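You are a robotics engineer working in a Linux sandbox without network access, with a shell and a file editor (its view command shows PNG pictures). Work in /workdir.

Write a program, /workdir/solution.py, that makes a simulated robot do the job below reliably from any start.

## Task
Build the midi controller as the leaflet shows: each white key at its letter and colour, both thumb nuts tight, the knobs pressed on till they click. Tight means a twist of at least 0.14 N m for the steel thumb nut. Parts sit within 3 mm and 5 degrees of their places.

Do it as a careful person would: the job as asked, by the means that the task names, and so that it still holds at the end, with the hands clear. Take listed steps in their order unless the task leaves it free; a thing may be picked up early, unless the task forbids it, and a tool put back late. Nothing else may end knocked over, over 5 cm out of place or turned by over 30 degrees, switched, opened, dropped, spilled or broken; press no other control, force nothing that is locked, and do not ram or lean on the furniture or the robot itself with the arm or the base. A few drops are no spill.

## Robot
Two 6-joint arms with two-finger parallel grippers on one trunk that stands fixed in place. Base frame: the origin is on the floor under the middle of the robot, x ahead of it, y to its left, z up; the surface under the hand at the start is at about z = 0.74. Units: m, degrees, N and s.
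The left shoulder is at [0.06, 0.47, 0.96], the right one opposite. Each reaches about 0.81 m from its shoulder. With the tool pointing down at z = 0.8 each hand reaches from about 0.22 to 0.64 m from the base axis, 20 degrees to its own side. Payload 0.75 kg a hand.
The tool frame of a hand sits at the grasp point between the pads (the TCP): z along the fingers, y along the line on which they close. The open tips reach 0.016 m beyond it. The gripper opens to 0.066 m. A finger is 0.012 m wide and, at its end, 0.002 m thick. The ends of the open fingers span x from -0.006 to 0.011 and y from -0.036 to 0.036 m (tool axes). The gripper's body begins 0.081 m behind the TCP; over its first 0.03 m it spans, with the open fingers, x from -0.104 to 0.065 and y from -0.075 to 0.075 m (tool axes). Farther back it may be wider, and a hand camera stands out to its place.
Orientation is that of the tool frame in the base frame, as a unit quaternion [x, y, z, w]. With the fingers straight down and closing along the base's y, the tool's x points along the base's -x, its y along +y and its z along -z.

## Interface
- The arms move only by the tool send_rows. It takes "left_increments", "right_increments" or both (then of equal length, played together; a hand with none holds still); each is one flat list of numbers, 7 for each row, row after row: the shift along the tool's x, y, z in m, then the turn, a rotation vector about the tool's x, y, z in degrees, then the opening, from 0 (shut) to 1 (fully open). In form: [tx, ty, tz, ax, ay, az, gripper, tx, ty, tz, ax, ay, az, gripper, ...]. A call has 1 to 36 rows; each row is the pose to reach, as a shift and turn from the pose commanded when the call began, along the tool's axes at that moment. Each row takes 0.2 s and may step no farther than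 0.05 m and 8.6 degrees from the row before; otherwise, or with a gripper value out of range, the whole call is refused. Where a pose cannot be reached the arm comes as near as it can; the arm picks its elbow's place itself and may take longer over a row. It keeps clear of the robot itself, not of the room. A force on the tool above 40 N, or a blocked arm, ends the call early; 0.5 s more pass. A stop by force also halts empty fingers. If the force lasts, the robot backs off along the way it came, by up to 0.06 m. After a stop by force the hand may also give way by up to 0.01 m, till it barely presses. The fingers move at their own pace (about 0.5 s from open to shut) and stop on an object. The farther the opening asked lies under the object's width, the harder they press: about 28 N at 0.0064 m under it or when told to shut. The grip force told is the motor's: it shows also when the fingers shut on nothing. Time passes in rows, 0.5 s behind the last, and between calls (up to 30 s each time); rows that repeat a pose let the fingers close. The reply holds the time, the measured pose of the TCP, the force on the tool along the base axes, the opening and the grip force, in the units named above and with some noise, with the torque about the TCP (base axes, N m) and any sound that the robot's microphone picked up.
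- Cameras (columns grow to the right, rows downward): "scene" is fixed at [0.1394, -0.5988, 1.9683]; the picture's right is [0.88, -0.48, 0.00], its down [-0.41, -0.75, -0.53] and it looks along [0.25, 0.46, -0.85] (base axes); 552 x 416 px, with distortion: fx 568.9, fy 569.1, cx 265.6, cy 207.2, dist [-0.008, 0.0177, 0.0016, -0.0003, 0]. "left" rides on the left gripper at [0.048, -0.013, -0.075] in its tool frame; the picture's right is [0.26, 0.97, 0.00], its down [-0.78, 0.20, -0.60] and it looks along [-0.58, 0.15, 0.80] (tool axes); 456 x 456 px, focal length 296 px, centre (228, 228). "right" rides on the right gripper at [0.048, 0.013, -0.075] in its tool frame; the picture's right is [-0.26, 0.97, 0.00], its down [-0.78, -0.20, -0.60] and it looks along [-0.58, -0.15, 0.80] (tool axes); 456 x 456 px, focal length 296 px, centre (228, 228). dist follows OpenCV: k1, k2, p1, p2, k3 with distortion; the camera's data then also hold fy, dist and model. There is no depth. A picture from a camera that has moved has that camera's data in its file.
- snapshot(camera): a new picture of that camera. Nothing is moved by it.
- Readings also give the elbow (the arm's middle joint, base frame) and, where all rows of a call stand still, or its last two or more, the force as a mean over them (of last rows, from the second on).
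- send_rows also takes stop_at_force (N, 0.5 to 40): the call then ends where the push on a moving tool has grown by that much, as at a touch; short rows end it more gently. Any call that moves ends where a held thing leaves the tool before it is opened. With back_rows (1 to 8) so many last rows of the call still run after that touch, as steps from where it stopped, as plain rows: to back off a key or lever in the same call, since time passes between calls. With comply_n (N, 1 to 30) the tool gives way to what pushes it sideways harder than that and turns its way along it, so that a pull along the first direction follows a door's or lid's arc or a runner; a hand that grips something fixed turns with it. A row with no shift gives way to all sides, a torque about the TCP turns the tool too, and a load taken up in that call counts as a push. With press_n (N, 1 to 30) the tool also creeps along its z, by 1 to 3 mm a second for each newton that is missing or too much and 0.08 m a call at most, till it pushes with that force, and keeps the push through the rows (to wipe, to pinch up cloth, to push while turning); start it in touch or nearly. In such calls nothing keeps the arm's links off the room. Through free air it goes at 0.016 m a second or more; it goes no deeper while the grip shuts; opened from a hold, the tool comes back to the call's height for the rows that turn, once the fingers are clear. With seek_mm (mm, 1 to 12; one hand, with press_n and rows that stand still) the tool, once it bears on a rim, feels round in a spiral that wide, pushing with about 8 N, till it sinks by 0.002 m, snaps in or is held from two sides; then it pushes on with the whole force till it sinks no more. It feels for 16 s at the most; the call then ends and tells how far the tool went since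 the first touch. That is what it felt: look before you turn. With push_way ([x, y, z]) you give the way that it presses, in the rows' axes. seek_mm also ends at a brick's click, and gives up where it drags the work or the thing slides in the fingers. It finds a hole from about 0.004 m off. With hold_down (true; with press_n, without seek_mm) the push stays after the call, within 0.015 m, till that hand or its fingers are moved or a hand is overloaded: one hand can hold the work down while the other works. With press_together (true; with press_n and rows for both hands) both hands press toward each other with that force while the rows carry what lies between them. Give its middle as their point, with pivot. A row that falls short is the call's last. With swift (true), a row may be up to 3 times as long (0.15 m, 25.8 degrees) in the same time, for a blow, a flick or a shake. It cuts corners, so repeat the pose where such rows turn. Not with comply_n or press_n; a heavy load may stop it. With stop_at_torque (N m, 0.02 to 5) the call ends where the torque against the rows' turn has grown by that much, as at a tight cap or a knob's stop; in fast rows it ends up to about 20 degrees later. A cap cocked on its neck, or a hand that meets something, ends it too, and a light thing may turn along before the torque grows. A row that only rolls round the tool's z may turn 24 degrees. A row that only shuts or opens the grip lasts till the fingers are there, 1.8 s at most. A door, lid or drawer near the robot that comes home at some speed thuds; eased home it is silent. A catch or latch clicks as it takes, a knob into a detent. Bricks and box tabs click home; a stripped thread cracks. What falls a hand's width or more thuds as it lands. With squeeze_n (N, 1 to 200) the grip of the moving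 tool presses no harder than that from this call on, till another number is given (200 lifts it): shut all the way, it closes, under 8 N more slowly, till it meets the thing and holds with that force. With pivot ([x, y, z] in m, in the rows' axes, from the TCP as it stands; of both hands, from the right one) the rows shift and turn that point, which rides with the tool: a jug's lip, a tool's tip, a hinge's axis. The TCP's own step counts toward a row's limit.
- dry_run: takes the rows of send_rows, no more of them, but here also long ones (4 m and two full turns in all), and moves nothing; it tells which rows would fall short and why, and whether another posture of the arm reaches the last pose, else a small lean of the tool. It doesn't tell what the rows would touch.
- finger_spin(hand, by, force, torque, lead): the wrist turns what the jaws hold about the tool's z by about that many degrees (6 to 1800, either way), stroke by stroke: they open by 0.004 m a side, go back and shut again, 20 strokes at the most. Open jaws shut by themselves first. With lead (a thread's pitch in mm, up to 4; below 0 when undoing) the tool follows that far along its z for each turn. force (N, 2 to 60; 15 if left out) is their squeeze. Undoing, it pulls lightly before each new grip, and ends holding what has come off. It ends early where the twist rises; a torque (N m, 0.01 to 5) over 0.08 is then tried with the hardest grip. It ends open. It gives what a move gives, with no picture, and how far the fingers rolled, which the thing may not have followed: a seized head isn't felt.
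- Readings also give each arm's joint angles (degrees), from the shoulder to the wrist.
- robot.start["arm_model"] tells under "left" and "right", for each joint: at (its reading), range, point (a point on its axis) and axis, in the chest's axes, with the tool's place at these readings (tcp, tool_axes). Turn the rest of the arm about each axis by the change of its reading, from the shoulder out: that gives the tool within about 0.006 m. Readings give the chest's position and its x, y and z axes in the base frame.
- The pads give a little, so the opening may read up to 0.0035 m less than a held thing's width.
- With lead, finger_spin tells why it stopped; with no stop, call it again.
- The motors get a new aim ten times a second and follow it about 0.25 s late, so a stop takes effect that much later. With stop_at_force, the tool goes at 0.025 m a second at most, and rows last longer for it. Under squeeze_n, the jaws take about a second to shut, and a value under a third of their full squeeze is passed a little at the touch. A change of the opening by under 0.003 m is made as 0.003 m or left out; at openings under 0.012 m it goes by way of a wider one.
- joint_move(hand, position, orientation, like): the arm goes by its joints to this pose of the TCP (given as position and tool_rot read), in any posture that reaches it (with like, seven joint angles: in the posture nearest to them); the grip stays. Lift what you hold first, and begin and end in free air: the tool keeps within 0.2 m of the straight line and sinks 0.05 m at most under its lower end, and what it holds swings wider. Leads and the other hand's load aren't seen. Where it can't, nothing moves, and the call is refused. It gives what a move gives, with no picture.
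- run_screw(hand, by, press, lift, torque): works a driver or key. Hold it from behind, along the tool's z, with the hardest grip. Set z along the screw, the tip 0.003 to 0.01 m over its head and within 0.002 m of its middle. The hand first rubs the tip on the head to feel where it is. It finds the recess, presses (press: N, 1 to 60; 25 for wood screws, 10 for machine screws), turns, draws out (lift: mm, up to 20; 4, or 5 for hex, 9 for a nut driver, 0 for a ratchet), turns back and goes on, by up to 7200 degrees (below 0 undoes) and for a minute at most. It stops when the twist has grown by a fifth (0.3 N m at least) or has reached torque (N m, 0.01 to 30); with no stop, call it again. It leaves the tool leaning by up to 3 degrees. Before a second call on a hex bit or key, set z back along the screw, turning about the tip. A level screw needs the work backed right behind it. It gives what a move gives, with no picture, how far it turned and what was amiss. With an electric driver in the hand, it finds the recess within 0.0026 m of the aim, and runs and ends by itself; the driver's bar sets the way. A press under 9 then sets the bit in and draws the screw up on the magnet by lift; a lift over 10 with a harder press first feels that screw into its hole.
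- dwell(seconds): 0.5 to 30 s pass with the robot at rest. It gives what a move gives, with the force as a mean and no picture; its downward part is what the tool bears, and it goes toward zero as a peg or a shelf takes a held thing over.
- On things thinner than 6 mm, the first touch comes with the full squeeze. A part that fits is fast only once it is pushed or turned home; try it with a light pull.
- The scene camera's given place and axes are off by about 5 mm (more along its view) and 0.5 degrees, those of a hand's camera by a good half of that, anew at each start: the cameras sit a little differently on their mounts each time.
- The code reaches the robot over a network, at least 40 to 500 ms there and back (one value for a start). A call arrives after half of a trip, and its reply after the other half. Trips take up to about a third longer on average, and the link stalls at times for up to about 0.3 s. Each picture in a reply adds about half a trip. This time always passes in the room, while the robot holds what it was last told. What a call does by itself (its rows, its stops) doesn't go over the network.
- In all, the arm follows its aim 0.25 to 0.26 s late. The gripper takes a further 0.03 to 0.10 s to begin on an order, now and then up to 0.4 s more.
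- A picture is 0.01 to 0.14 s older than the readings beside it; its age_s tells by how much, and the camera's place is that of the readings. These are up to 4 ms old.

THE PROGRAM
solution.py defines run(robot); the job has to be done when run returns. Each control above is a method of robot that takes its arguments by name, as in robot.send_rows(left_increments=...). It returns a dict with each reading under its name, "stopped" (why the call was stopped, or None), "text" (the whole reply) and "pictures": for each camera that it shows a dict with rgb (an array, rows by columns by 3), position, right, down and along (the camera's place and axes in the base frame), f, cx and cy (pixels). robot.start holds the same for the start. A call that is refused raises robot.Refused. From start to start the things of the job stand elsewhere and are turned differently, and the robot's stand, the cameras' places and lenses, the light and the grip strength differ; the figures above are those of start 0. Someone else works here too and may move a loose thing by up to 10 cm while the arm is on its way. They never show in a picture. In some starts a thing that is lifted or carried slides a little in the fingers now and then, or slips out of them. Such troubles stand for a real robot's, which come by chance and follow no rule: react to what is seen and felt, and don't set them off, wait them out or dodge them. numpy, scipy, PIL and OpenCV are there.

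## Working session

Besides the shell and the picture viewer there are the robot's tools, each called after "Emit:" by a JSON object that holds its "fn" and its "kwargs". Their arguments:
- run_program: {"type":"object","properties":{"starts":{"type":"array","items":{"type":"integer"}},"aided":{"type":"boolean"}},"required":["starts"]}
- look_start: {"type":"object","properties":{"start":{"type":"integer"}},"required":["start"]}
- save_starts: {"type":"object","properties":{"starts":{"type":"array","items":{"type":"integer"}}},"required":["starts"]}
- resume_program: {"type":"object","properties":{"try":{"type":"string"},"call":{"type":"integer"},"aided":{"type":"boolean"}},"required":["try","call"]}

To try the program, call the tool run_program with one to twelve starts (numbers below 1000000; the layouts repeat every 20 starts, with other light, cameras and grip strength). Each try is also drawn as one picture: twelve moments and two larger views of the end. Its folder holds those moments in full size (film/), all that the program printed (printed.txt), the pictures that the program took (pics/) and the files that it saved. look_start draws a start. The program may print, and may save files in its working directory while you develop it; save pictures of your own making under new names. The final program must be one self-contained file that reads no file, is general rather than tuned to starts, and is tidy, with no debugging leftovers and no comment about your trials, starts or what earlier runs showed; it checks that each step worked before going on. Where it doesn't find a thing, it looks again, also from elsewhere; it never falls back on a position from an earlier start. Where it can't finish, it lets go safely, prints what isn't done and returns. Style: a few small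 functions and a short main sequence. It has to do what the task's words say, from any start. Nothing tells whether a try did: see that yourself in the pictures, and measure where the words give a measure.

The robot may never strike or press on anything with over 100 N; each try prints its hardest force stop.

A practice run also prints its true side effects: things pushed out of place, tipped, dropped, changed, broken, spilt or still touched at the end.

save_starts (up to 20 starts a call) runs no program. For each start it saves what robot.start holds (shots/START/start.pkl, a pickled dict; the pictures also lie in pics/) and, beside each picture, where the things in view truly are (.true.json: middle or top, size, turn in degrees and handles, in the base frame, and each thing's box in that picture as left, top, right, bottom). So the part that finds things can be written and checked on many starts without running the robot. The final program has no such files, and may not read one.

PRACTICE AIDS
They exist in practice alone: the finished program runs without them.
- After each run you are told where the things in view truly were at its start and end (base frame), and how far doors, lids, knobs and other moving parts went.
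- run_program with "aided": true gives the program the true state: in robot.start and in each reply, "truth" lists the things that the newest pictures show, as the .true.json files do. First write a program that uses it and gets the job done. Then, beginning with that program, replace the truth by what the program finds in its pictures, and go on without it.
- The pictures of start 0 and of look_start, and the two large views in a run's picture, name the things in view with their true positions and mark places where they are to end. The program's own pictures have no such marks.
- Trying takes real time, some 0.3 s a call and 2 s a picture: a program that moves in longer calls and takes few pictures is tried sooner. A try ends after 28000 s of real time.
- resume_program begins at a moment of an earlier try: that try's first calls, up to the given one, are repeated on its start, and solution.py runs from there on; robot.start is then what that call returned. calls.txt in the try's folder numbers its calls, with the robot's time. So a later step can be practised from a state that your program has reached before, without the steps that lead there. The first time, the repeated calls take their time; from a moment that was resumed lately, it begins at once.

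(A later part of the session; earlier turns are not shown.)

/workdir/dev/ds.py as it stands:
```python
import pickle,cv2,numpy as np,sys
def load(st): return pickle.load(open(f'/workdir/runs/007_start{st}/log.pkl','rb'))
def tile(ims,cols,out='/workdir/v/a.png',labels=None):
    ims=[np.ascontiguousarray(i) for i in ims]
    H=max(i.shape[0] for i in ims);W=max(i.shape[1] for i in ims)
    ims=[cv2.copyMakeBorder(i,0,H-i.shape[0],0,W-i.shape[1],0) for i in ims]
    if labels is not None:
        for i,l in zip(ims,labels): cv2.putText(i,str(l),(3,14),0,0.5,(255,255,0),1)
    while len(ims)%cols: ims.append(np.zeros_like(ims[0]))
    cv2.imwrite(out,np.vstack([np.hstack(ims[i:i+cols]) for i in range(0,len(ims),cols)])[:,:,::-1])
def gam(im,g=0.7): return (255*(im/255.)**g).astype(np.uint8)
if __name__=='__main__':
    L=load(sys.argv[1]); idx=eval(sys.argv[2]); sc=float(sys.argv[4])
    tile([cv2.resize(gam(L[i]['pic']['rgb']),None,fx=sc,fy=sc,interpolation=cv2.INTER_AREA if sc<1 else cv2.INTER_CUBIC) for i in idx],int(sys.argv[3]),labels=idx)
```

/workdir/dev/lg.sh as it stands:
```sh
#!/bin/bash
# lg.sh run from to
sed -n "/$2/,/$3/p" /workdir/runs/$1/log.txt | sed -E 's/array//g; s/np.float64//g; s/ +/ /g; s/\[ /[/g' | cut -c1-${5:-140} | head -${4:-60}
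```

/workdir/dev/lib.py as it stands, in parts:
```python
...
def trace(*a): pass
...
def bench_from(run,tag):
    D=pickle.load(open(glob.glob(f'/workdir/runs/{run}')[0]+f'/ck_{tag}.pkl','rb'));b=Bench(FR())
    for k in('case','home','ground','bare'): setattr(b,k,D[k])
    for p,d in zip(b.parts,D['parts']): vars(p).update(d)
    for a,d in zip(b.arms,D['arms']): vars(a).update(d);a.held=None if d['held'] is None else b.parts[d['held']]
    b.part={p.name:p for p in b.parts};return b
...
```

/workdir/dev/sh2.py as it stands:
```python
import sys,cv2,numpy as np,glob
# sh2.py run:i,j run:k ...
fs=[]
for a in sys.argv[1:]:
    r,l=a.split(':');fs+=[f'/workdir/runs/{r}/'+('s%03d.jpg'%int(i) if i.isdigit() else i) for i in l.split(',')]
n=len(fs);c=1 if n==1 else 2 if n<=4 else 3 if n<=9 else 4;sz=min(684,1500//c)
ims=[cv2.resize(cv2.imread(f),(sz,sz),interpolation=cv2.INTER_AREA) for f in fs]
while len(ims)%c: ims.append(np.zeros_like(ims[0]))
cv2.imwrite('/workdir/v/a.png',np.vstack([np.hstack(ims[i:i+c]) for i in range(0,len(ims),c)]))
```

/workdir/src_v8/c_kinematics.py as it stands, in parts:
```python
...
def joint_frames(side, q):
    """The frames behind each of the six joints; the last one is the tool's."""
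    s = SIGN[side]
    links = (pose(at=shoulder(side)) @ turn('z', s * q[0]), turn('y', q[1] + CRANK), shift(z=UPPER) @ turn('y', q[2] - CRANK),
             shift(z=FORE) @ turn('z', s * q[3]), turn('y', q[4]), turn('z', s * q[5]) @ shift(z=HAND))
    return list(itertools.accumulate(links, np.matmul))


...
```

```bash
cd /workdir; grep -hE "SAID" runs/02[89]_*/log.txt | grep -E "body|itself|other arm" | sed -E 's/SAID [0-9]+//; s/row [0-9]+/row/g; s/[0-9.]+/N/g' | cut -c1-150 | sort | uniq -c | sort -rn | head; for d in runs/02[89]_*; do n=$(grep -c "meet the robot" $d/log.txt); [ $n -gt 0 ] && echo $d $n; done; grep "SAID 2158" runs/029_start34/log.txt | cut -c1-600; cat > /tmp/a.py <<'E'
from lib import *
T=pickle.load(open('/workdir/runs/029_start34/trace.pkl','rb'))
b=bench_from('029_start34','end')
for t in T:
    if 2148<=t['n']<=2160 and t['kind']=='reply':
        F=joint_frames(t['side'],t['q']);G=joint_frames(t['side'],t['aim'])
        print(t['n'],t['call'],t['q'].round(0),'tcp',F[-1][:3,3].round(),'wrist',F[3][:3,3].round(),'aimwrist',G[3][:3,3].round(),'elbow',F[2][:3,3].round(),t['F'])
print(b.arms[0].base)
E
dev/py /tmp/a.py; python3 dev/sh2.py 029_start34:216,226,227,233
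```

```text
     10    ["left hand out of reach, approached as far as the arm can: row (row: the arm would meet the robot's body; short by N m and N degrees)"]
runs/029_start31 1
runs/029_start34 9
  SAID 2158 ['stopped (left hand): the force on the tool passed its limit at 40 N (the readings are from after the stop); the commanded pose is now the measured one']
2149 send_rows [ 56.  32.  85. -15.  66. -22.] tcp [363. 110. 852.] wrist [ 328.   76. 1046.] aimwrist [ 324.   77. 1062.] elbow [ 178.  297. 1183.] [ 5.  -7.6 -1.8]
2150 send_rows [ 75.  32. 101. -67.  49. -59.] tcp [323.  38. 848.] wrist [174.  55. 980.] aimwrist [173.  55. 973.] elbow [ 116.  268. 1183.] [ 0.3 -0.3  2. ]
2151 send_rows [ 75.  32. 101. -67.  49. -58.] tcp [323.  38. 847.] wrist [174.  56. 979.] aimwrist [174.  54. 957.] elbow [ 116.  268. 1183.] [-0.1 -0.2  2.3]
2153 send_rows [ 75.  32. 101. -67.  49. -59.] tcp [323.  38. 846.] wrist [174.  55. 978.] aimwrist [200.  71. 930.] elbow [ 116.  267. 1182.] [-0.2  1.2  1.6]
2155 send_rows [ 75.  32. 101. -67.  49. -58.] tcp [323.  38. 846.] wrist [174.  55. 977.] aimwrist [193.  65. 930.] elbow [ 116.  267. 1182.] [-0.4  1.1  2.5]
2157 send_rows [ 75.  32. 101. -67.  49. -58.] tcp [323.  38. 846.] wrist [174.  55. 977.] aimwrist [201.  68. 918.] elbow [ 116.  267. 1182.] [0.  0.3 2.4]
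2158 joint_move [ 70.  42. 102. -87.  40. -45.] tcp [355.  39. 770.] wrist [206.  73. 898.] aimwrist [221.  77. 873.] elbow [ 145.  239. 1141.] [-1.7 -0.9  0.7]
2159 send_rows [ 70.  37. 102. -83.  40. -49.] tcp [356.  35. 810.] wrist [206.  73. 937.] aimwrist [206.  72. 941.] elbow [ 139.  256. 1164.] [ 1.9 -6.  -4.7]
2160 send_rows [ 70.  22. 101. -68.  44. -70.] tcp [358.  35. 931.] wrist [ 206.   76. 1053.] aimwrist [ 205.   74. 1061.] elbow [ 118.  313. 1216.] [-0.2  0.  -3.4]
[[  1.    -0.06   0.01  24.84]
 [  0.06   1.    -0.01 -34.86]
 [ -0.01   0.01   1.     0.69]
 [  0.     0.     0.     1.  ]]
```

View /workdir/v/a.png

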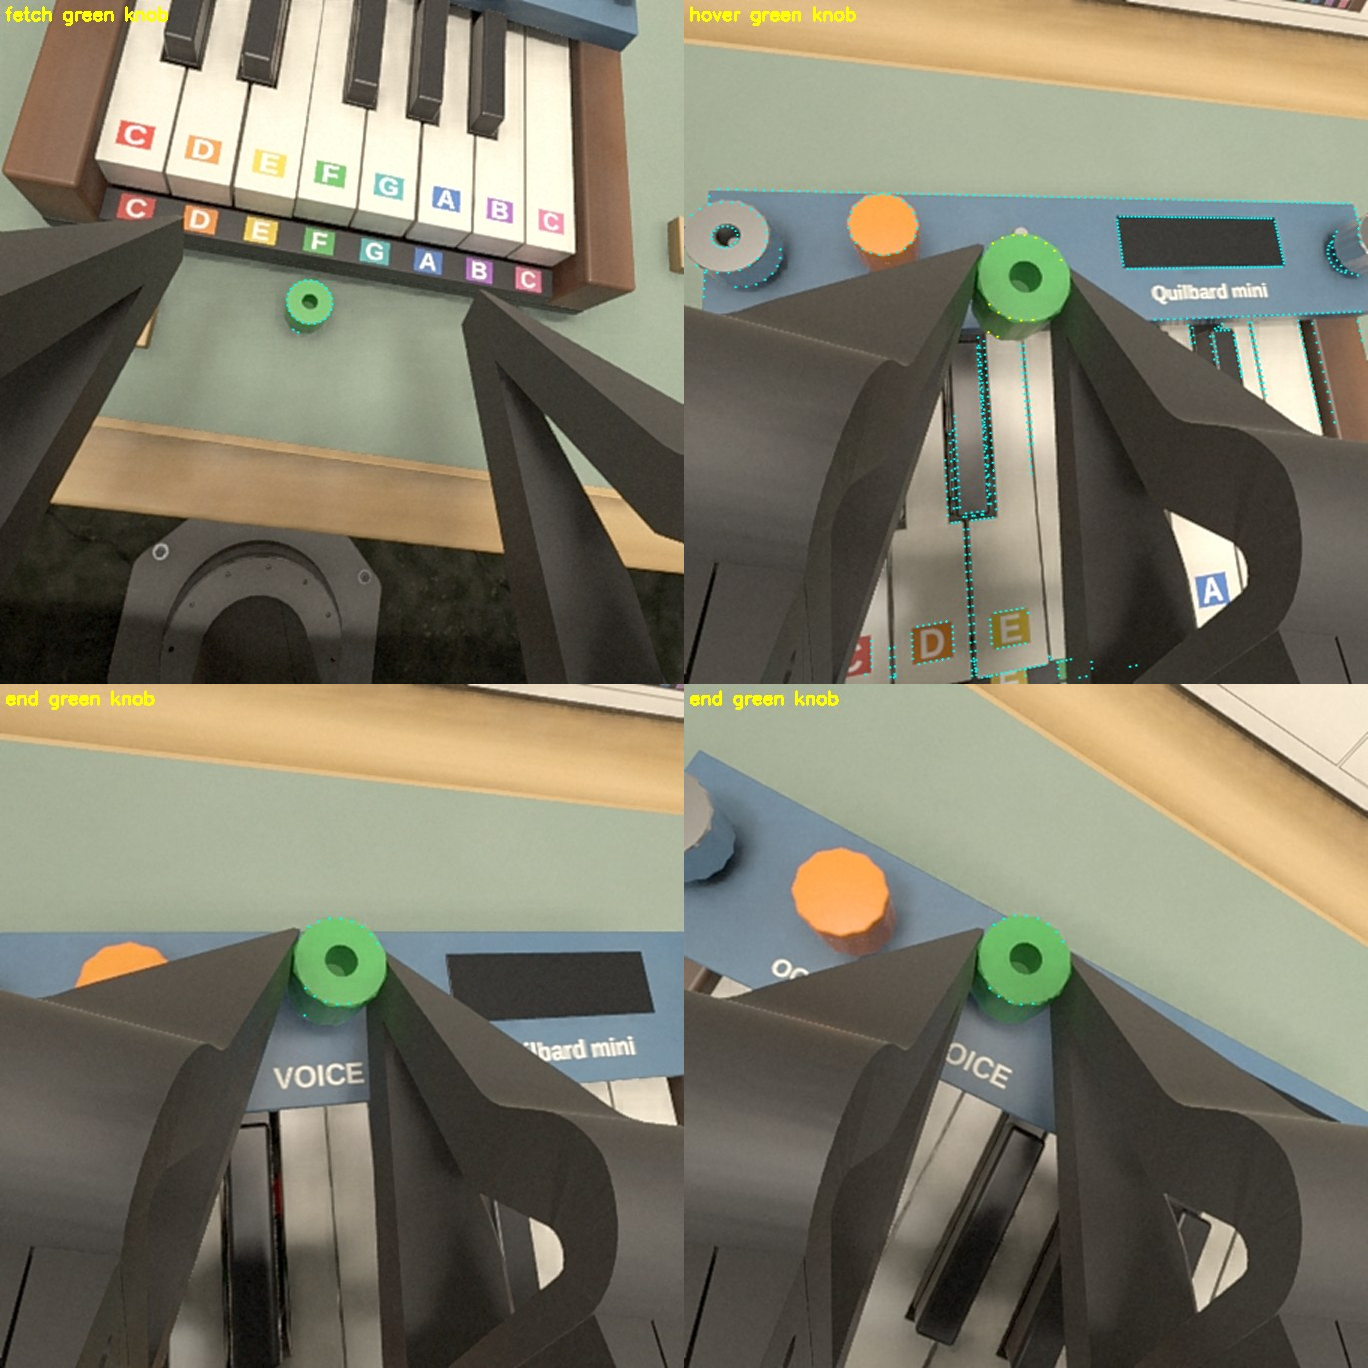

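```bash
cd /workdir; grep -nE "green knob" runs/029_start34/log.txt | head -8 | cut -c1-170; python3 dev/sh2.py 029_start34:205,206,207,214,217,220; sed -n '/MOVE/,$p' runs/029_start31/log.txt | grep -B6 -A3 "meet the robot" | cut -c1-200
```

```text
46:spot green knob 1.02 (array([ 433.32, -366.5 ,  749.14]), array([-0.02,  1.  , -0.04]))
47:closer green knob False 0.92 [ 434.31 -366.    749.94] [-0.12  0.99 -0.  ]
48:  shot 1 closer green knob
49:  shot 2 closer green knob
1130:MOVE green knob right [2.86 0.   5.  ] 40 1 (array([388.,  28., 749.]), 0) t 2673.8
1131:  part green knob 0.97 0.97 51 [ 0.27  0.05 -0.32  1.24  0.02 -0.  ]
1132:  shot 205 fetch green knob
1137:  part green knob 0.96 0.96 22 [ 0.89 -0.54  0.1   0.06 -0.02  0.  ]
  case 0.69 2377 (array([ 0.5 , -0.39, -0.06, -0.15, -0.22, -0.04]), np.float64(0.2))
  seat orange knob 0.0 0.14 10 [-0.    0.03  2.02]
closer orange knob False 1.16 [372.37  40.56 748.71] [-0.01  0.    1.  ]
  shot 150 closer orange knob
  shot 151 closer orange knob
MOVE orange knob left [3.57 0.   5.  ] 50 1 seat t 2716.3
  SAID 1700 ["left hand out of reach, approached as far as the arm can: row 15 (row 15: the arm would meet the robot's body; short by 0.019 m and 0.0 degrees)"]
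  part orange knob 0.98 0.98 27 [ 0.1   0.27  0.37 -0.02  0.09 -0.  ]
  shot 152 fetch orange knob
settle 1 [-0.19 -0.   -0.24 -0.09 -0.   -0.17]
```

View /workdir/v/a.png

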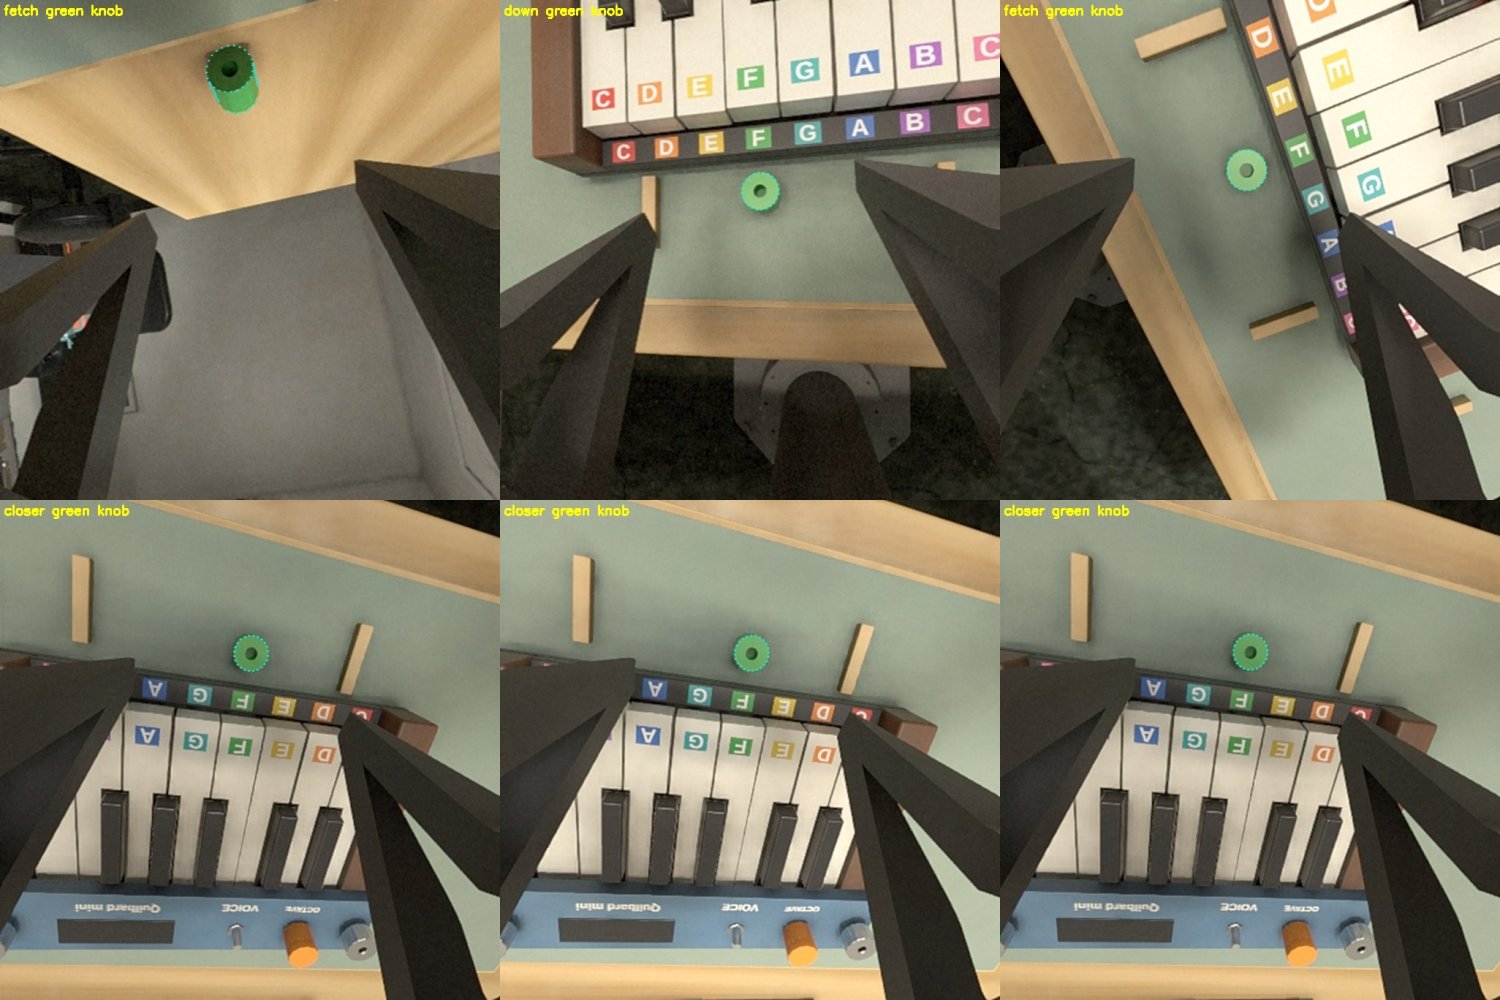

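```bash
cd /workdir; for s in 29 30 48 58 39; do grep -B7 -A1 -m1 "steps farther" runs/029_start$s/log.txt | sed -E 's/array//g; s/np.float64//g; s/ +/ /g; s/\[ /[/g' | cut -c1-130 | grep -vE "shot|case|pin"; echo; done; cat > /tmp/a.py <<'E'
from lib import *
for s in (29,30,48,58,39):
    T=pickle.load(open(f'/workdir/runs/029_start{s}/trace.pkl','rb'))
    R=[t for t in T if t['kind']=='reply']
    for i,t in enumerate(R[2:],2):
        if np.allclose(t['q'],R[i-1]['q']) and t['t']==R[i-1]['t'] and t['side']==R[i-1]['side']:
            for u in R[i-3:i+1]: print(s,u['n'],u['call'],u['q'].round(),u['aim'].round(),u['planned'].round())
E
dev/py /tmp/a.py
```

```text
 grip 18.7 [0.67 0.12 1.31 0.02 0.23 0.17]
 held 0.97 26 [-0.22 -0.07 -0.48 -0.02 0.13 -0. ] w 18.7
 miss [0.5 -13.03 30.48]
 refused
MISHAP row 1 steps farther than a row can; nothing moved
 held 0.96 25 [-0.18 -0.03 -0.77 -0. -0.07 0. ] w 18.7

 grip 19.9 [0.06 -0.59 2.05 0.04 0.02 0.16]
 held 0.99 29 [0.05 0.09 -0.22 0.03 0.09 0.01] w 19.9
 miss [-13.22 -18.77 26.01]
 refused
MISHAP row 1 steps farther than a row can; nothing moved
 held 0.99 29 [-0.05 0.05 -0.1 0.02 0. 0. ] w 19.9

 grip 18.1 [3.2 -3.07 -7.23 0.53 0.63 0.19]
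 held 0.98 27 [-0.61 0.05 0.14 -0.01 0.11 -0. ] w 18.1
 miss [-13.71 4.04 33.23]
 refused
MISHAP row 1 steps farther than a row can; nothing moved
 held 0.94 25 [-0.63 0.1 -0.04 -0.02 -0.01 -0. ] w 18.1

 grip 18.7 [-0.67 1.17 3.12 -0.37 0.18 0.23]
 held 0.91 23 [0.13 0.1 0.02 0.04 -0.09 0.01] w 18.7
 miss [-9.85 4.48 28.52]
 refused
MISHAP row 1 steps farther than a row can; nothing moved
 held 0.93 24 [0.08 0.09 0.03 0.04 -0.05 0.01] w 18.5

 grip 17.9 [-0.43 -0.58 0.25 -0.11 0.01 0.2 ]
 held 0.66 7 [-0.31 0.03 -0.31 0.01 0.1 0. ] w 17.9
 miss [-16.88 -10.74 28.75]
 refused
MISHAP row 1 steps farther than a row can; nothing moved
 held 0.91 12 [-0.35 -0.01 -0.6 0. 0.16 -0. ] w 18.2
```

```bash
cd /workdir; dev/lg.sh 029_start46 "MOVE control rail" NEVER 60 150
```

```text
MOVE control rail right [-15 0 2] 18 1 (([524., -476., 740.]), -135) t 235.5
 part control rail 0.78 0.78 187 [0.77 -0.15 0.13 -0.31 -0.07 0.09]
 shot 3 fetch control rail
settle 1 [0.61 -0.27 0.67 0.63 -0.29 0.75]
 grip 45.5 [0.55 -0.57 1.7 -0.08 0.09 -0.26]
 held 0.86 172 [-0.28 -0.24 -0.17 -0.13 0.23 0.07] w 45.5
settle 0 [-1.42 -1.71 -1.63 -1.36 -1.65 -1.53]
 part control rail 0.91 0.91 234 [1.96 0.38 -0.64 -0.93 -0.18 -0.27]
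 shot 4 down control rail
MOVE right thumb nut right [3.57 0. 5. ] 50 1 (([420., -324., 749.]), 0) t 271.1
 part right thumb nut 0.53 0.84 59 [1.09 0.52 -1.85 1.32 -0.1 -0. ]
 shot 5 fetch right thumb nut
settle 0 [-0.33 0.16 -0.85 -0.27 0.18 -0.8 ]
 grip 19.7 [-3.24 1.44 -1.66 -0.23 -0.45 0.31]
 held 0.94 33 [-0.55 -0.16 -1.5 -0.01 0.14 -0.03] w 19.7
settle 0 [0.06 0.22 -0.87 0. 0.26 -0.84]
 part right thumb nut 0.91 0.91 54 [-0.96 -0.44 -0.46 -0.07 0.1 -0. ]
 shot 6 down right thumb nut
 case 0.91 341 (([0.32, 0.57, -0.16, 0.04, 0.05, -0.02]), (-0.3))
settle 1 [1.12 -0.29 0.32 1.12 -0.23 0.27]
 grip 13.3 [0.43 -1.02 0.33 0.05 -0.19 0.05]
 pull [2.79 -32.52 -1.01 0.6 -0.03 0.05] [12.9 9.8 -4.3]
 pull [5.18 -25.2 -2.35 0.88 0. 0.27] [13.1 7.4 -3.5]
 pull [5.81 -18.51 -2.98 1.1 -0.03 0.51] [12.9 7.2 -4.1]
 pull [6.02 -12.05 -3.14 1.59 0.03 1.35] [13.2 5.3 -5.4]
 pull [4.69 -7.44 -2.24 2. 0.1 1.9 ] [13.5 3.7 -4.4]
 pull [4.04 -5.47 -2.21 2.28 0.28 2.24] [14.4 1.3 -3.3]
 pull [2.61 -3.05 -1.26 2.47 0.17 2.6 ] [13.2 1.4 -1.6]
 pull [1.22 -1.16 -0.55 2.32 0.18 2.64] [6.6 -4.2 0. ]
 case 0.92 644 (([-0.96, 0.05, -0.55, 0.21, 0.67, 0.1 ]), (-0.1))
 drawn [-34.9 -7.3 -0.1 -0.01 -0.04 -3.61]
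CHECKPOINT drawn 173 cpu 68
MOVE contact strip right [20. 0. 1.3] -24 1 seat t 333.4
 part contact strip 0.81 0.81 264 [-0.11 0.19 0.23 0.43 0.25 -0.13]
 shot 7 fetch contact strip
settle 1 [0.65 0.64 0.42 0.65 0.68 0.5 ]
 grip 18.8 [0.77 -0.48 1.23 -0.02 -0.14 0.04]
 held 0.74 156 [0.12 -0.1 -0.26 -0.07 0.07 -0.15] w 18.8
 case 0.94 276 (([0.31, 0.74, -0.09, 0.04, 0.1 , -0.04]), (-0.2))
 miss [-3.01 -1.47 18.92 -1.66 -1.77 20.07 -2.34 -1.62 19.49]
 shot 8 hover contact strip
settle 4 [0.3 0.03 0.1 0.22 0.05 0.03 0.26 0.04 0.07]
 held 0.71 148 [-0.02 -0.07 -0.14 -0.11 0.22 -0.03] w 18.8
 case 0.93 252 (([0.18, -0.22, -0.01, 0.03, -0. , -0.02]), (-0.2))
 miss [0.78 0.61 -1.64 0.34 0.53 -1.14 0.56 0.57 -1.39]
 shot 9 hover contact strip
settle 5 [0.69 -0.09 0.45 0.47 -0.11 0.61 0.58 -0.1 0.53]
 sink [1.94 -0.52 -0.32 1.38 -0.6 0.22 1.66 -0.56 -0.05] [-1.9 -0.4 1.8]
 sink [-0.79 -0.01 -0.66 -0.68 0.06 -1.13 -0.74 0.03 -0.9 ] [-7.3 -6.1 0.7]
 sink [-1.1 0.08 -0.58 -0.61 0.09 -0.86 -0.85 0.08 -0.72] [-7. -5.4 0.7]
 sink [-0.44 0.25 1.9 -0.52 0.31 0.97 -0.48 0.28 1.44] [-8.1 -6.2 3.6]
 sink [-1.13 0.8 0.93 -1.08 0.8 0.45 -1.1 0.8 0.69] [-7.6 -6.5 2.2]
 held 0.66 128 [-0.42 -0.07 0.15 -0.06 0.38 0.03] w 18.8
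 end [-0.99 1.27 0.62 -1.1 1.28 0.46 -1.05 1.27 0.54] drop 5.835222337426149
 shot 10 end contact strip
 trim [0.58 1.51 0.84 0.59 1.51 1.08 0.59 1.51 0.96] [4.9 3.8 0. ]
 trim [0.51 0.46 0.7 0.41 0.46 0.72 0.46 0.46 0.71] [9.6 8.2 -2.8]
 case 0.87 441 (([-0.03, -0.02, 0.01, -0.08, -0.02, 0.04]), (-0.2))
 case 0.91 637 (([-0.6 , -0.58, -0. , 0.01, -0.07, 0.01]), (-0.2))
 seat contact strip 0.69 0.69 408 [0.49 -0.23 -0.86 0.48 -0.3 -0.44 0.49 -0.27 -0.65]
```

```bash
cd /workdir; tail -32 runs/029_start46/log.txt | sed -E 's/array//g; s/np.float64//g; s/ +/ /g; s/\[ /[/g' | cut -c1-150; grep -c refused runs/029_*/log.txt | tr '\n' ' '; grep -i "refus" runs/029_start29/calls.txt | cut -c1-400 | head -5;  head -c 600 runs/029_start29/calls.txt
```

```text
 case 0.0 0 None
Traceback (most recent call last):
 File "solution.py", line 2069, in run
 if b.home is None: build(b)
 ~~~~~^^^
 File "solution.py", line 1991, in build
 persist(bench, part, advance, lambda: part.seated and part.fast)
 ~~~~~~~^^^^^^^^^^^^^^^^^^^^^^^^^^^^^^^^^^^^^^^^^^^^^^^^^^^^^^^^^
 File "solution.py", line 1921, in persist
 action(bench, part)
 ~~~~~~^^^^^^^^^^^^^
 File "solution.py", line 1904, in advance
 carry(bench, part, next_move(bench, part))
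 ~~~~~^^^^^^^^^^^^^^^^^^^^^^^^^^^^^^^^^^^^^
 File "solution.py", line 1871, in carry
 install(bench, arm)
 ~~~~~~~^^^^^^^^^^^^
 File "solution.py", line 1729, in install
 way, aim = line_up(bench, arm, part, offset)
 ~~~~~~~^^^^^^^^^^^^^^^^^^^^^^^^^^
 File "solution.py", line 1691, in line_up
 locate_case(bench, arm, part)
 ~~~~~~~~~~~^^^^^^^^^^^^^^^^^^
 File "solution.py", line 1216, in locate_case
 raise Stuck('the case is not to be seen')
<run_path>.Stuck: the case is not to be seen

CHECKPOINT end 1046 cpu 168
 held 0.38 20 [-0. -0. 0. 0. 0. 0.] w 45.5
settle 0 [-0.2 -1.66 -2.11 -0.14 -1.66 -2.11]
 part control rail 0.21 0.24 30 [-2.91 -1.67 4.68 -4.09 0.22 -6.01]
 shot 122 down control rail
runs/029_start29/log.txt:2 runs/029_start30/log.txt:1 runs/029_start31/log.txt:0 runs/029_start32/log.txt:0 runs/029_start34/log.txt:3 runs/029_start36/log.txt:0 runs/029_start37/log.txt:0 runs/029_start39/log.txt:1 runs/029_start42/log.txt:0 runs/029_start46/log.txt:0 runs/029_start48/log.txt:1 runs/029_start58/log.txt:6 1 1.0 s send_rows
2 1.8 s joint_move
3 5.7 s send_rows
4 6.5 s send_rows
5 7.3 s send_rows
6 8.2 s joint_move
7 11.0 s send_rows
8 11.1 s snapshot
9 14.2 s send_rows
10 14.3 s snapshot
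11 18.0 s send_rows
12 18.1 s snapshot
13 21.9 s send_rows
14 22.0 s snapshot
15 26.1 s send_rows
16 26.2 s snapshot
17 30.4 s send_rows
18 31.5 s send_rows
19 31.6 s snapshot
20 35.8 s send_rows
21 37.0 s send_rows
22 37.1 s snapshot
23 41.2 s send_rows
24 41.3 s snapshot
25 45.4 s send_rows
26 45.5 s snapshot
27 49.4 s send_rows
28 49.6 s snapshot
29 53.4 s send_rows
30 53.5 s snapshot
31 57.1 s send_rows
32 5
```

```bash
cd /workdir; grep -n "MOVE control rail" runs/029_start46/log.txt; tac runs/029_start46/log.txt | sed -n '30,48p' | tac | sed -E 's/array//g; s/np.float64//g; s/ +/ /g; s/\[ /[/g' | cut -c1-150; ls runs/029_start46/pics | tail -6; python3 dev/sh2.py 029_start46:120,121,122,$(ls runs/029_start46/pics/*.png | tail -5 | head -3 | sed 's#runs/029_start46/##' | tr '\n' ',' | sed 's/,$//')
```

```text
52:MOVE control rail right [-15   0   2] 18 1 (array([ 524., -476.,  740.]), -135) t 235.5
562:MOVE control rail right [30  0  2] -42 1 seat t 1455.2
 held 0.6 51 [3.14 0. -0.17 0.14 4.71 -0.03] w 45.5
 case 0.6 230 (([1.23, 0.6 , 1.1 , 0.03, -0.36, 0.16]), (0.8))
 miss [2.35 -5.41 -13.79 0.95 -4.64 4.43 1.65 -5.03 -4.68]
 shot 119 hover control rail
settle 11 [3.43 -2.37 0.16 2.1 -2.28 -0.28 2.76 -2.32 -0.06]
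 sink [3.73 -2.39 4.36 2.39 -2.3 3.92 3.06 -2.35 4.14] [-12.4 -16.6 6.5]
 sink [5.53 -1.74 18.55 5.7 -1.69 14.46 5.62 -1.71 16.5 ] [-16.5 -21. 13.8]
 held 0.37 29 [-0. 0. 0. 0. 0. 0.] w 45.5
 end [5.53 -1.74 18.55 5.7 -1.69 14.46 5.62 -1.71 16.5 ] drop 6.894773778813601
 shot 120 end control rail
 held 0.47 22 [-1.07 0. -0.61 -0.01 6.03 0.01] w 45.5
 case 0.0 0 None
 shot 121 LOST control rail
 case 0.0 0 None
 case 0.0 0 None
 case 0.0 0 None
 case 0.0 0 None
Traceback (most recent call last):
 File "solution.py", line 2069, in run
976_right.json
976_right.png
985_right.json
985_right.png
996_right.json
996_right.png
```

View /workdir/v/a.png

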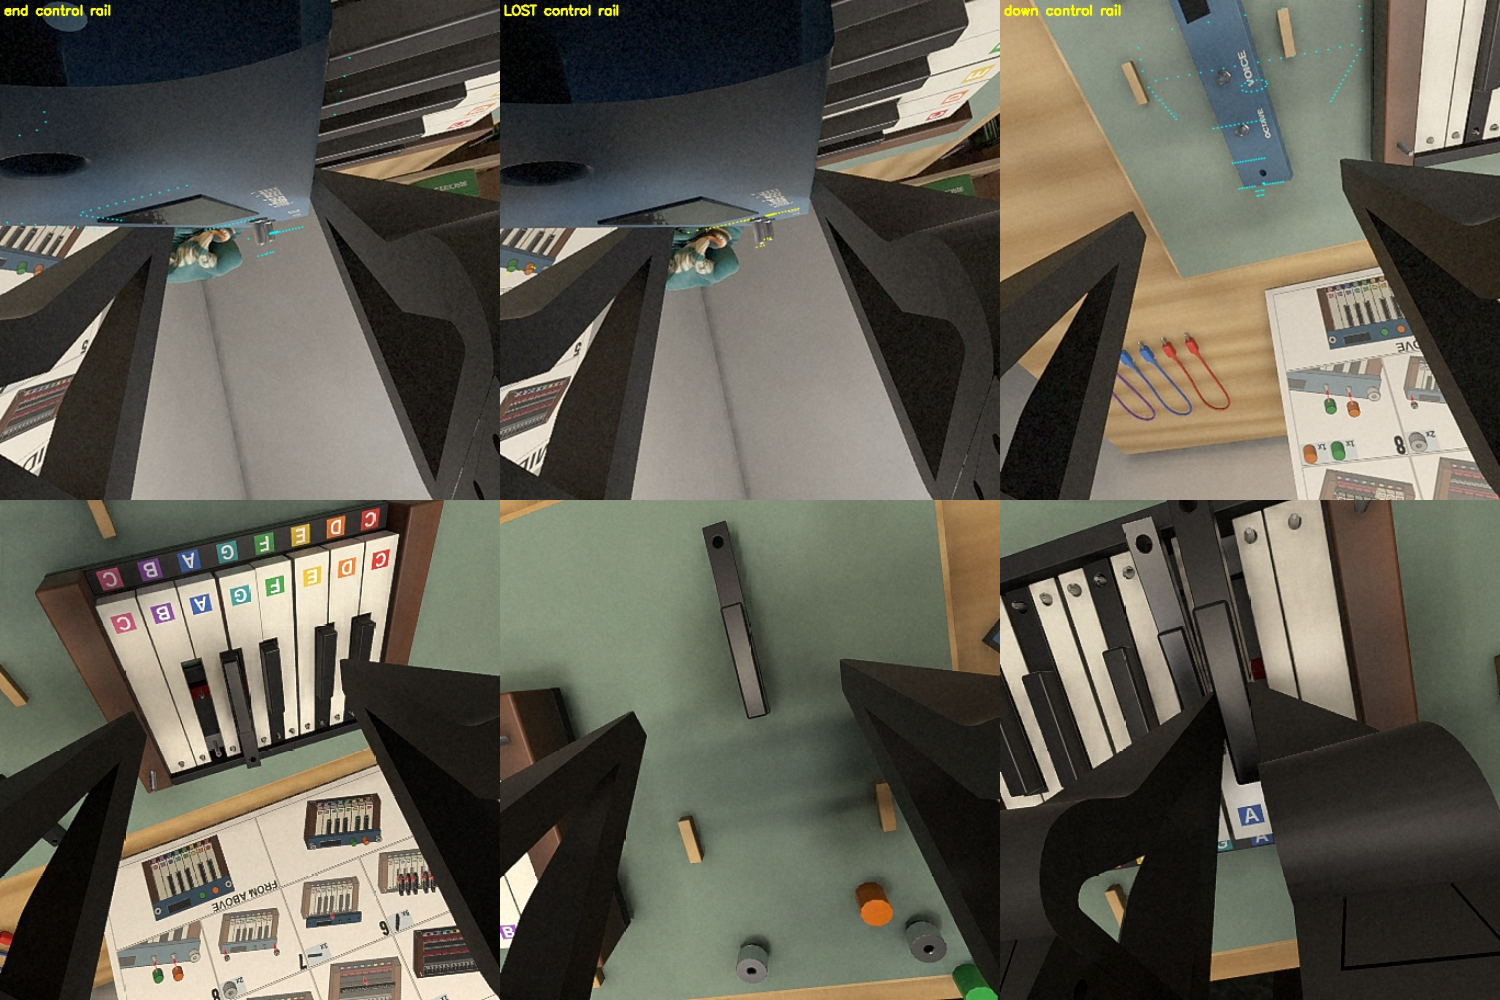

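```bash
cd /workdir; sed -n '520,580p' runs/029_start46/log.txt | sed -E 's/array//g; s/np.float64//g; s/ +/ /g; s/\[ /[/g' | cut -c1-150; python3 dev/sh2.py 029_start46:111,112,116,117,118,119; grep -h "MOVE control rail" runs/02[89]*/log.txt | grep -E "seat|hand" | awk '{print $4,$5,$6,$7,$8,$9,$10,$11}' | sort | uniq -c
```

```text
 case 0.69 531 (([-0.09, -0.01, -0.06, -0.06, -0.11, -0.1 ]), (0.2))
 miss [1.25 -0.83 -0.26 1.24 -1.19 -0.86]
 shot 104 hover G# key
settle 3 [-0.06 -0. 0.02 -0.06 -0.09 -0.21]
 sink [0.24 -1.05 0.05 0.26 -0.76 -0.19] [1. -0.2 1.3]
 sink [1.25 0.85 7.38 1.27 1.04 6.43] [-1.4 -0.2 6.1]
 held 0.73 52 [0.43 -0.19 -1.33 0.04 1.59 -0.08] w 9.9
 end [0.99 0.59 6.8 1.02 1.06 6.91] drop 1.1571472426790024
 shot 105 end G# key
 trim [0.96 0.92 7.1 0.97 1.18 7.08] [5.5 7.1 0.7]
 case 0.79 1271 (([0.2 , 0.25, 0.28, 0.17, 0.42, -0.3 ]), (0.5))
 case 0.86 1648 (([-0.58, -0.62, 0.05, -0.3 , -0.24, 0.05]), (0.5))
 seat G# key 0.51 0.51 208 [0.27 -0.3 0.33 0.28 -1.25 0.04]
 shot 106 in G# key
 shot 107 in G# key
CHECKPOINT G# key 901 cpu 115
MOVE A# key right [-20. 0. 17.5] 24 1 seat t 1396.4
 part A# key 0.97 0.97 161 [-0.68 0.38 0.69 -0.64 -0.44 0.22]
 shot 108 fetch A# key
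settle 2 [0.09 0.24 0.24 -0.02 0.24 0.2 ]
 grip 9.9 [-0.55 0.42 0.36 -0.2 0.01 0.12]
 held 0.93 66 [-0.05 0.04 -0.32 0.22 0.36 -0.09] w 9.9
 case 0.6 564 (([0.46, 0.53, -0.63, 0.4 , 0.03, 0.09]), (-0.1))
 miss [-2.75 1.6 21.39 -2.76 1.25 21.31]
 shot 109 hover A# key
settle 3 [0.27 -0.32 -0.39 0.27 -0.21 -0.08]
 held 0.98 73 [-0.07 0.04 -0.28 0.29 0.52 -0.13] w 9.9
 case 0.59 370 (([-0.07, 0.25, -0.15, -0.19, 0.09, -0.14]), (-0.3))
 miss [0.59 -1.12 -1.52 0.58 -1.24 -1.4 ]
 shot 110 hover A# key
settle 3 [0.62 0.25 -0.16 0.61 -0.04 -0.29]
 sink [-0.68 -0.7 -1.26 -0.68 -0.71 -1.29] [-3.2 -2.9 1.2]
 sink [-0.16 0.12 1.66 -0.15 0.27 1.49] [-0.7 -1.5 3.8]
 held 0.86 57 [-0.03 -0.01 -0.27 0.25 0.34 -0.11] w 9.9
 end [-0.19 0.12 1.48 -0.18 0.31 1.53] drop -0.584224240877802
 shot 111 end A# key
 case 0.75 1166 (([-0.21, -0.32, 0.56, 0.03, -0.12, 0. ]), (0.3))
 case 0.81 1610 (([0.19, -0.25, -0.12, -0.23, -0.09, 0.06]), (0.2))
 seat A# key 0.69 0.69 238 [-0.21 0.58 0.99 -0.2 -0.26 1.03]
 shot 112 in A# key
 shot 113 in A# key
CHECKPOINT A# key 944 cpu 117
MOVE control rail right [30 0 2] -42 1 seat t 1455.2
 part control rail 0.86 0.91 247 [-0.59 0.03 -0.5 -1.01 -0.42 -0.08]
 shot 114 fetch control rail
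settle 2 [-1.09 0.19 0.06 -1.06 0.22 0.15]
 grip 45.2 [0.26 -0.36 0.37 0.12 0.11 0.23]
 held 0.48 71 [1.15 -0.24 -1.6 -0.34 2.49 -0.05] w 45.2
 case 0.67 416 (([-0.56, 1.05, -0.28, 0.07, 0.38, -0.32]), (-0.1))
 miss [-2.72 -4.02 17.57 1.61 -3.95 29.19 -0.55 -3.98 23.38]
 shot 115 hover control rail
settle 6 [0.58 -0.16 0.25 -0.29 -0.11 0.48 0.15 -0.14 0.37]
 held 0.49 79 [0.14 -0.28 -0.5 -0.33 1.61 0.07] w 45.5
 case 0.62 285 (([0.62, -1.27, 0.68, -0.07, -0.23, -0.08]), (0.6))
 miss [0.54 2.56 0.8 -0.28 2.63 -1.95 0.13 2.6 -0.58]
 shot 116 hover control rail
settle 1 [-0.2 -0.28 -0.53 0.38 -0.31 0.13 0.09 -0.29 -0.2 ]
 sink [0.09 0.09 -0.55 0.06 0.09 0.34 0.07 0.09 -0.11] [2. 0.6 2.4]
 sink [0.44 1.44 16.13 1.05 1.45 12.54 0.75 1.44 14.34] [-11. -7.3 12.3]
 held 0.52 74 [-1.71 -0.18 2.22 -0.11 3.11 0.11] w 45.2
 end [1.02 4.45 11.84 0.91 4.46 13.82 0.97 4.46 12.83] drop 1.514788138521908
      1 left [ 0. 0. -6.5] -20 1 hand
      1 left [-15 0 2] 24 1 seat t
      1 left [-15 0 2] 30 1 seat t
      1 left [-15 0 2] 36 1 seat t
      2 left [-30 0 2] 24 1 seat t
      1 left [-30 0 2] 36 1 seat t
      1 left [-30 0 2] 42 1 seat t
      1 left [-30 0 2] 48 0 seat t
      1 left [-60 0 2] 36 1 seat t
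      1 left [0 0 2] 30 1 seat t
      1 left [15 0 2] 30 1 seat t
      1 right [ 0. 0. -6.5] 20 0 hand
      1 right [-70.8 0. -14. ] 20 1 hand
      1 right [0 0 2] -18 1 seat t
      2 right [0 0 2] -24 1 seat t
      1 right [0 0 2] -30 0 seat t
      1 right [0 0 2] 18 1 hand t
      3 right [15 0 2] -24 1 seat t
      1 right [15 0 2] -30 1 seat t
      1 right [30 0 2] -18 1 seat t
      1 right [30 0 2] -30 1 seat t
      2 right [30 0 2] -36 1 seat t
      1 right [30 0 2] -42 1 seat t
      1 right [45 0 2] -48 1 seat t
      1 right [60 0 2] -42 1 seat t
```

View /workdir/v/a.png

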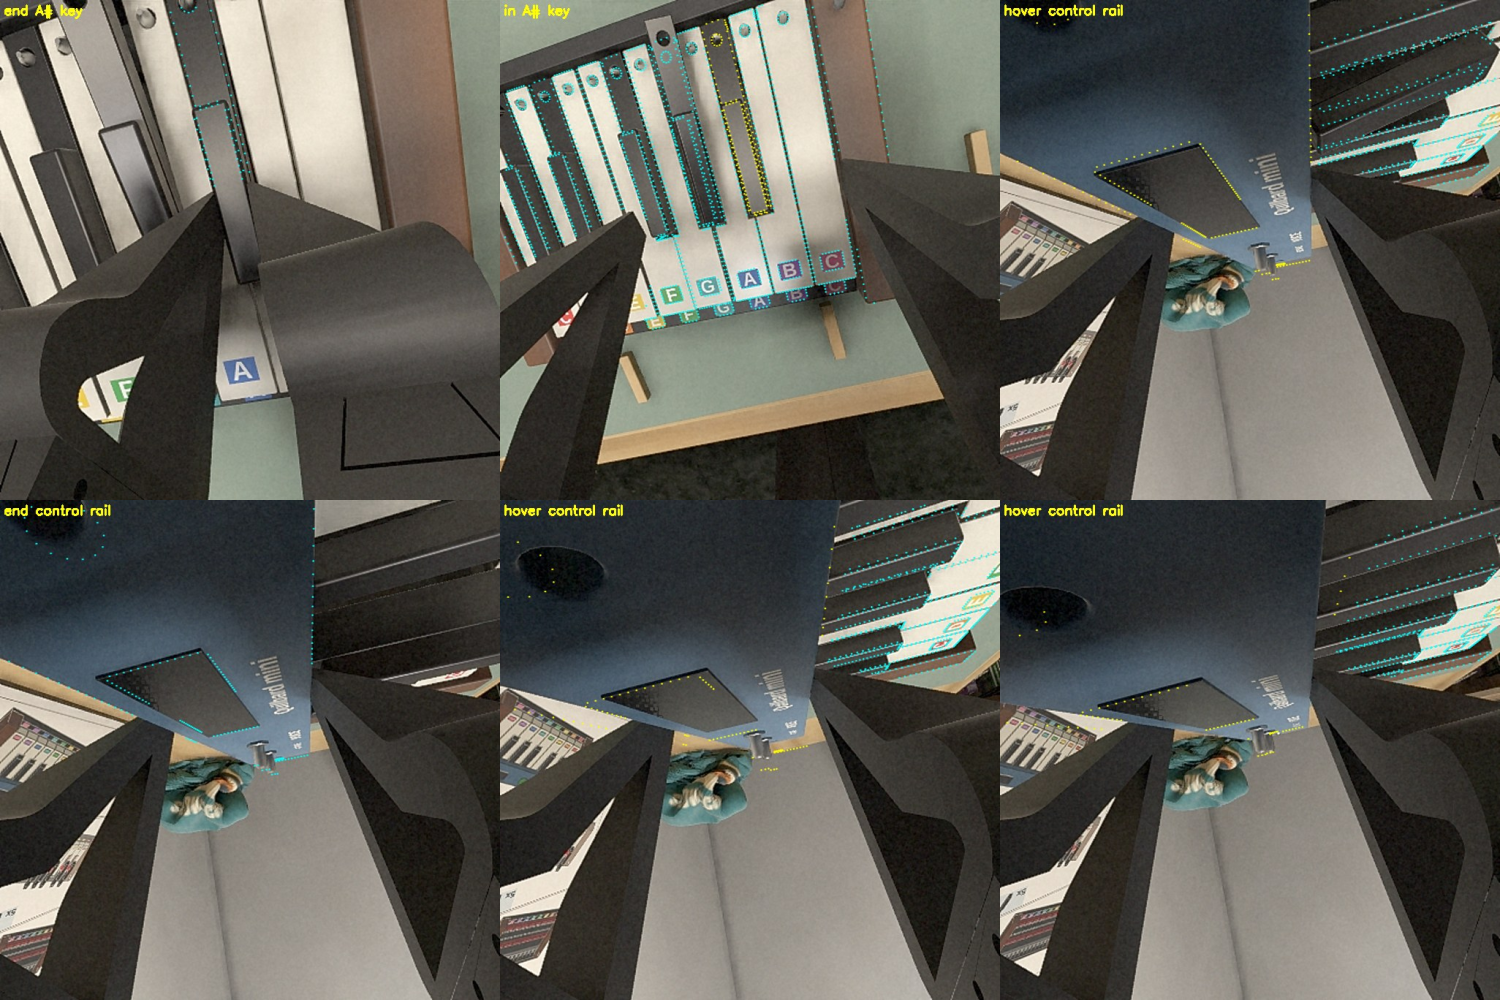

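```bash
cd /workdir; sed -n '499,520p' runs/029_start46/log.txt | sed -E 's/array//g; s/np.float64//g; s/ +/ /g; s/\[ /[/g' | cut -c1-150; python3 dev/sh2.py 029_start46:104,105,106,107
```

```text
 held 0.95 80 [-0.32 0.13 -0.6 -0.62 0.06 0.3 ] w 9.9
 case 0.75 695 (([0.23, 0.3 , -0.13, 0.26, -0.06, 0.19]), (0.4))
 miss [-5.36 -3.2 16.22 -5.33 -2.65 16.73]
 shot 100 hover G# key
settle 1 [0.38 -0.26 -0.39 0.39 -0.17 -0.28]
 held 0.96 82 [-0.28 0.13 -0.66 -0.62 0.02 0.28] w 9.9
 case 0.71 568 (([-0.32, -0.21, 0.28, -0.31, 0.04, 0.16]), (0.6))
 miss [0.86 -1.18 -1.07 0.88 -0.86 -0.92]
 shot 101 hover G# key
settle 2 [0.28 -0.29 -0.4 0.29 -0.27 -0.46]
 sink [0.84 -2.09 2.68 0.86 -1.7 2.33] [-4.3 -6.4 3.5]
 sink [-1.44 2.44 8.16 -1.44 2.59 7.62] [-2.6 0.2 6.5]
 held 0.8 66 [0.22 0.03 -0.93 0.09 2. 0.01] w 10.4
 end [-0.38 3.31 10.8 -0.34 2.77 7.89] drop 1.686011216096972
 shot 102 end G# key
 held 0.77 61 [0.23 -0.07 -1.02 0.23 1.85 -0.07] w 9.9
 case 0.72 627 (([0.32, 0.05, -0.41, 0.37, -0.06, -0.02]), (0.2))
 miss [-2.8 -3.99 13.98 -2.79 -3.87 14.99]
 shot 103 hover G# key
settle 3 [0.64 -0.23 0.34 0.63 -0.3 0.17]
 held 0.77 61 [0.17 -0.1 -1.05 0.39 2.46 -0.16] w 9.9
 case 0.69 531 (([-0.09, -0.01, -0.06, -0.06, -0.11, -0.1 ]), (0.2))
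```

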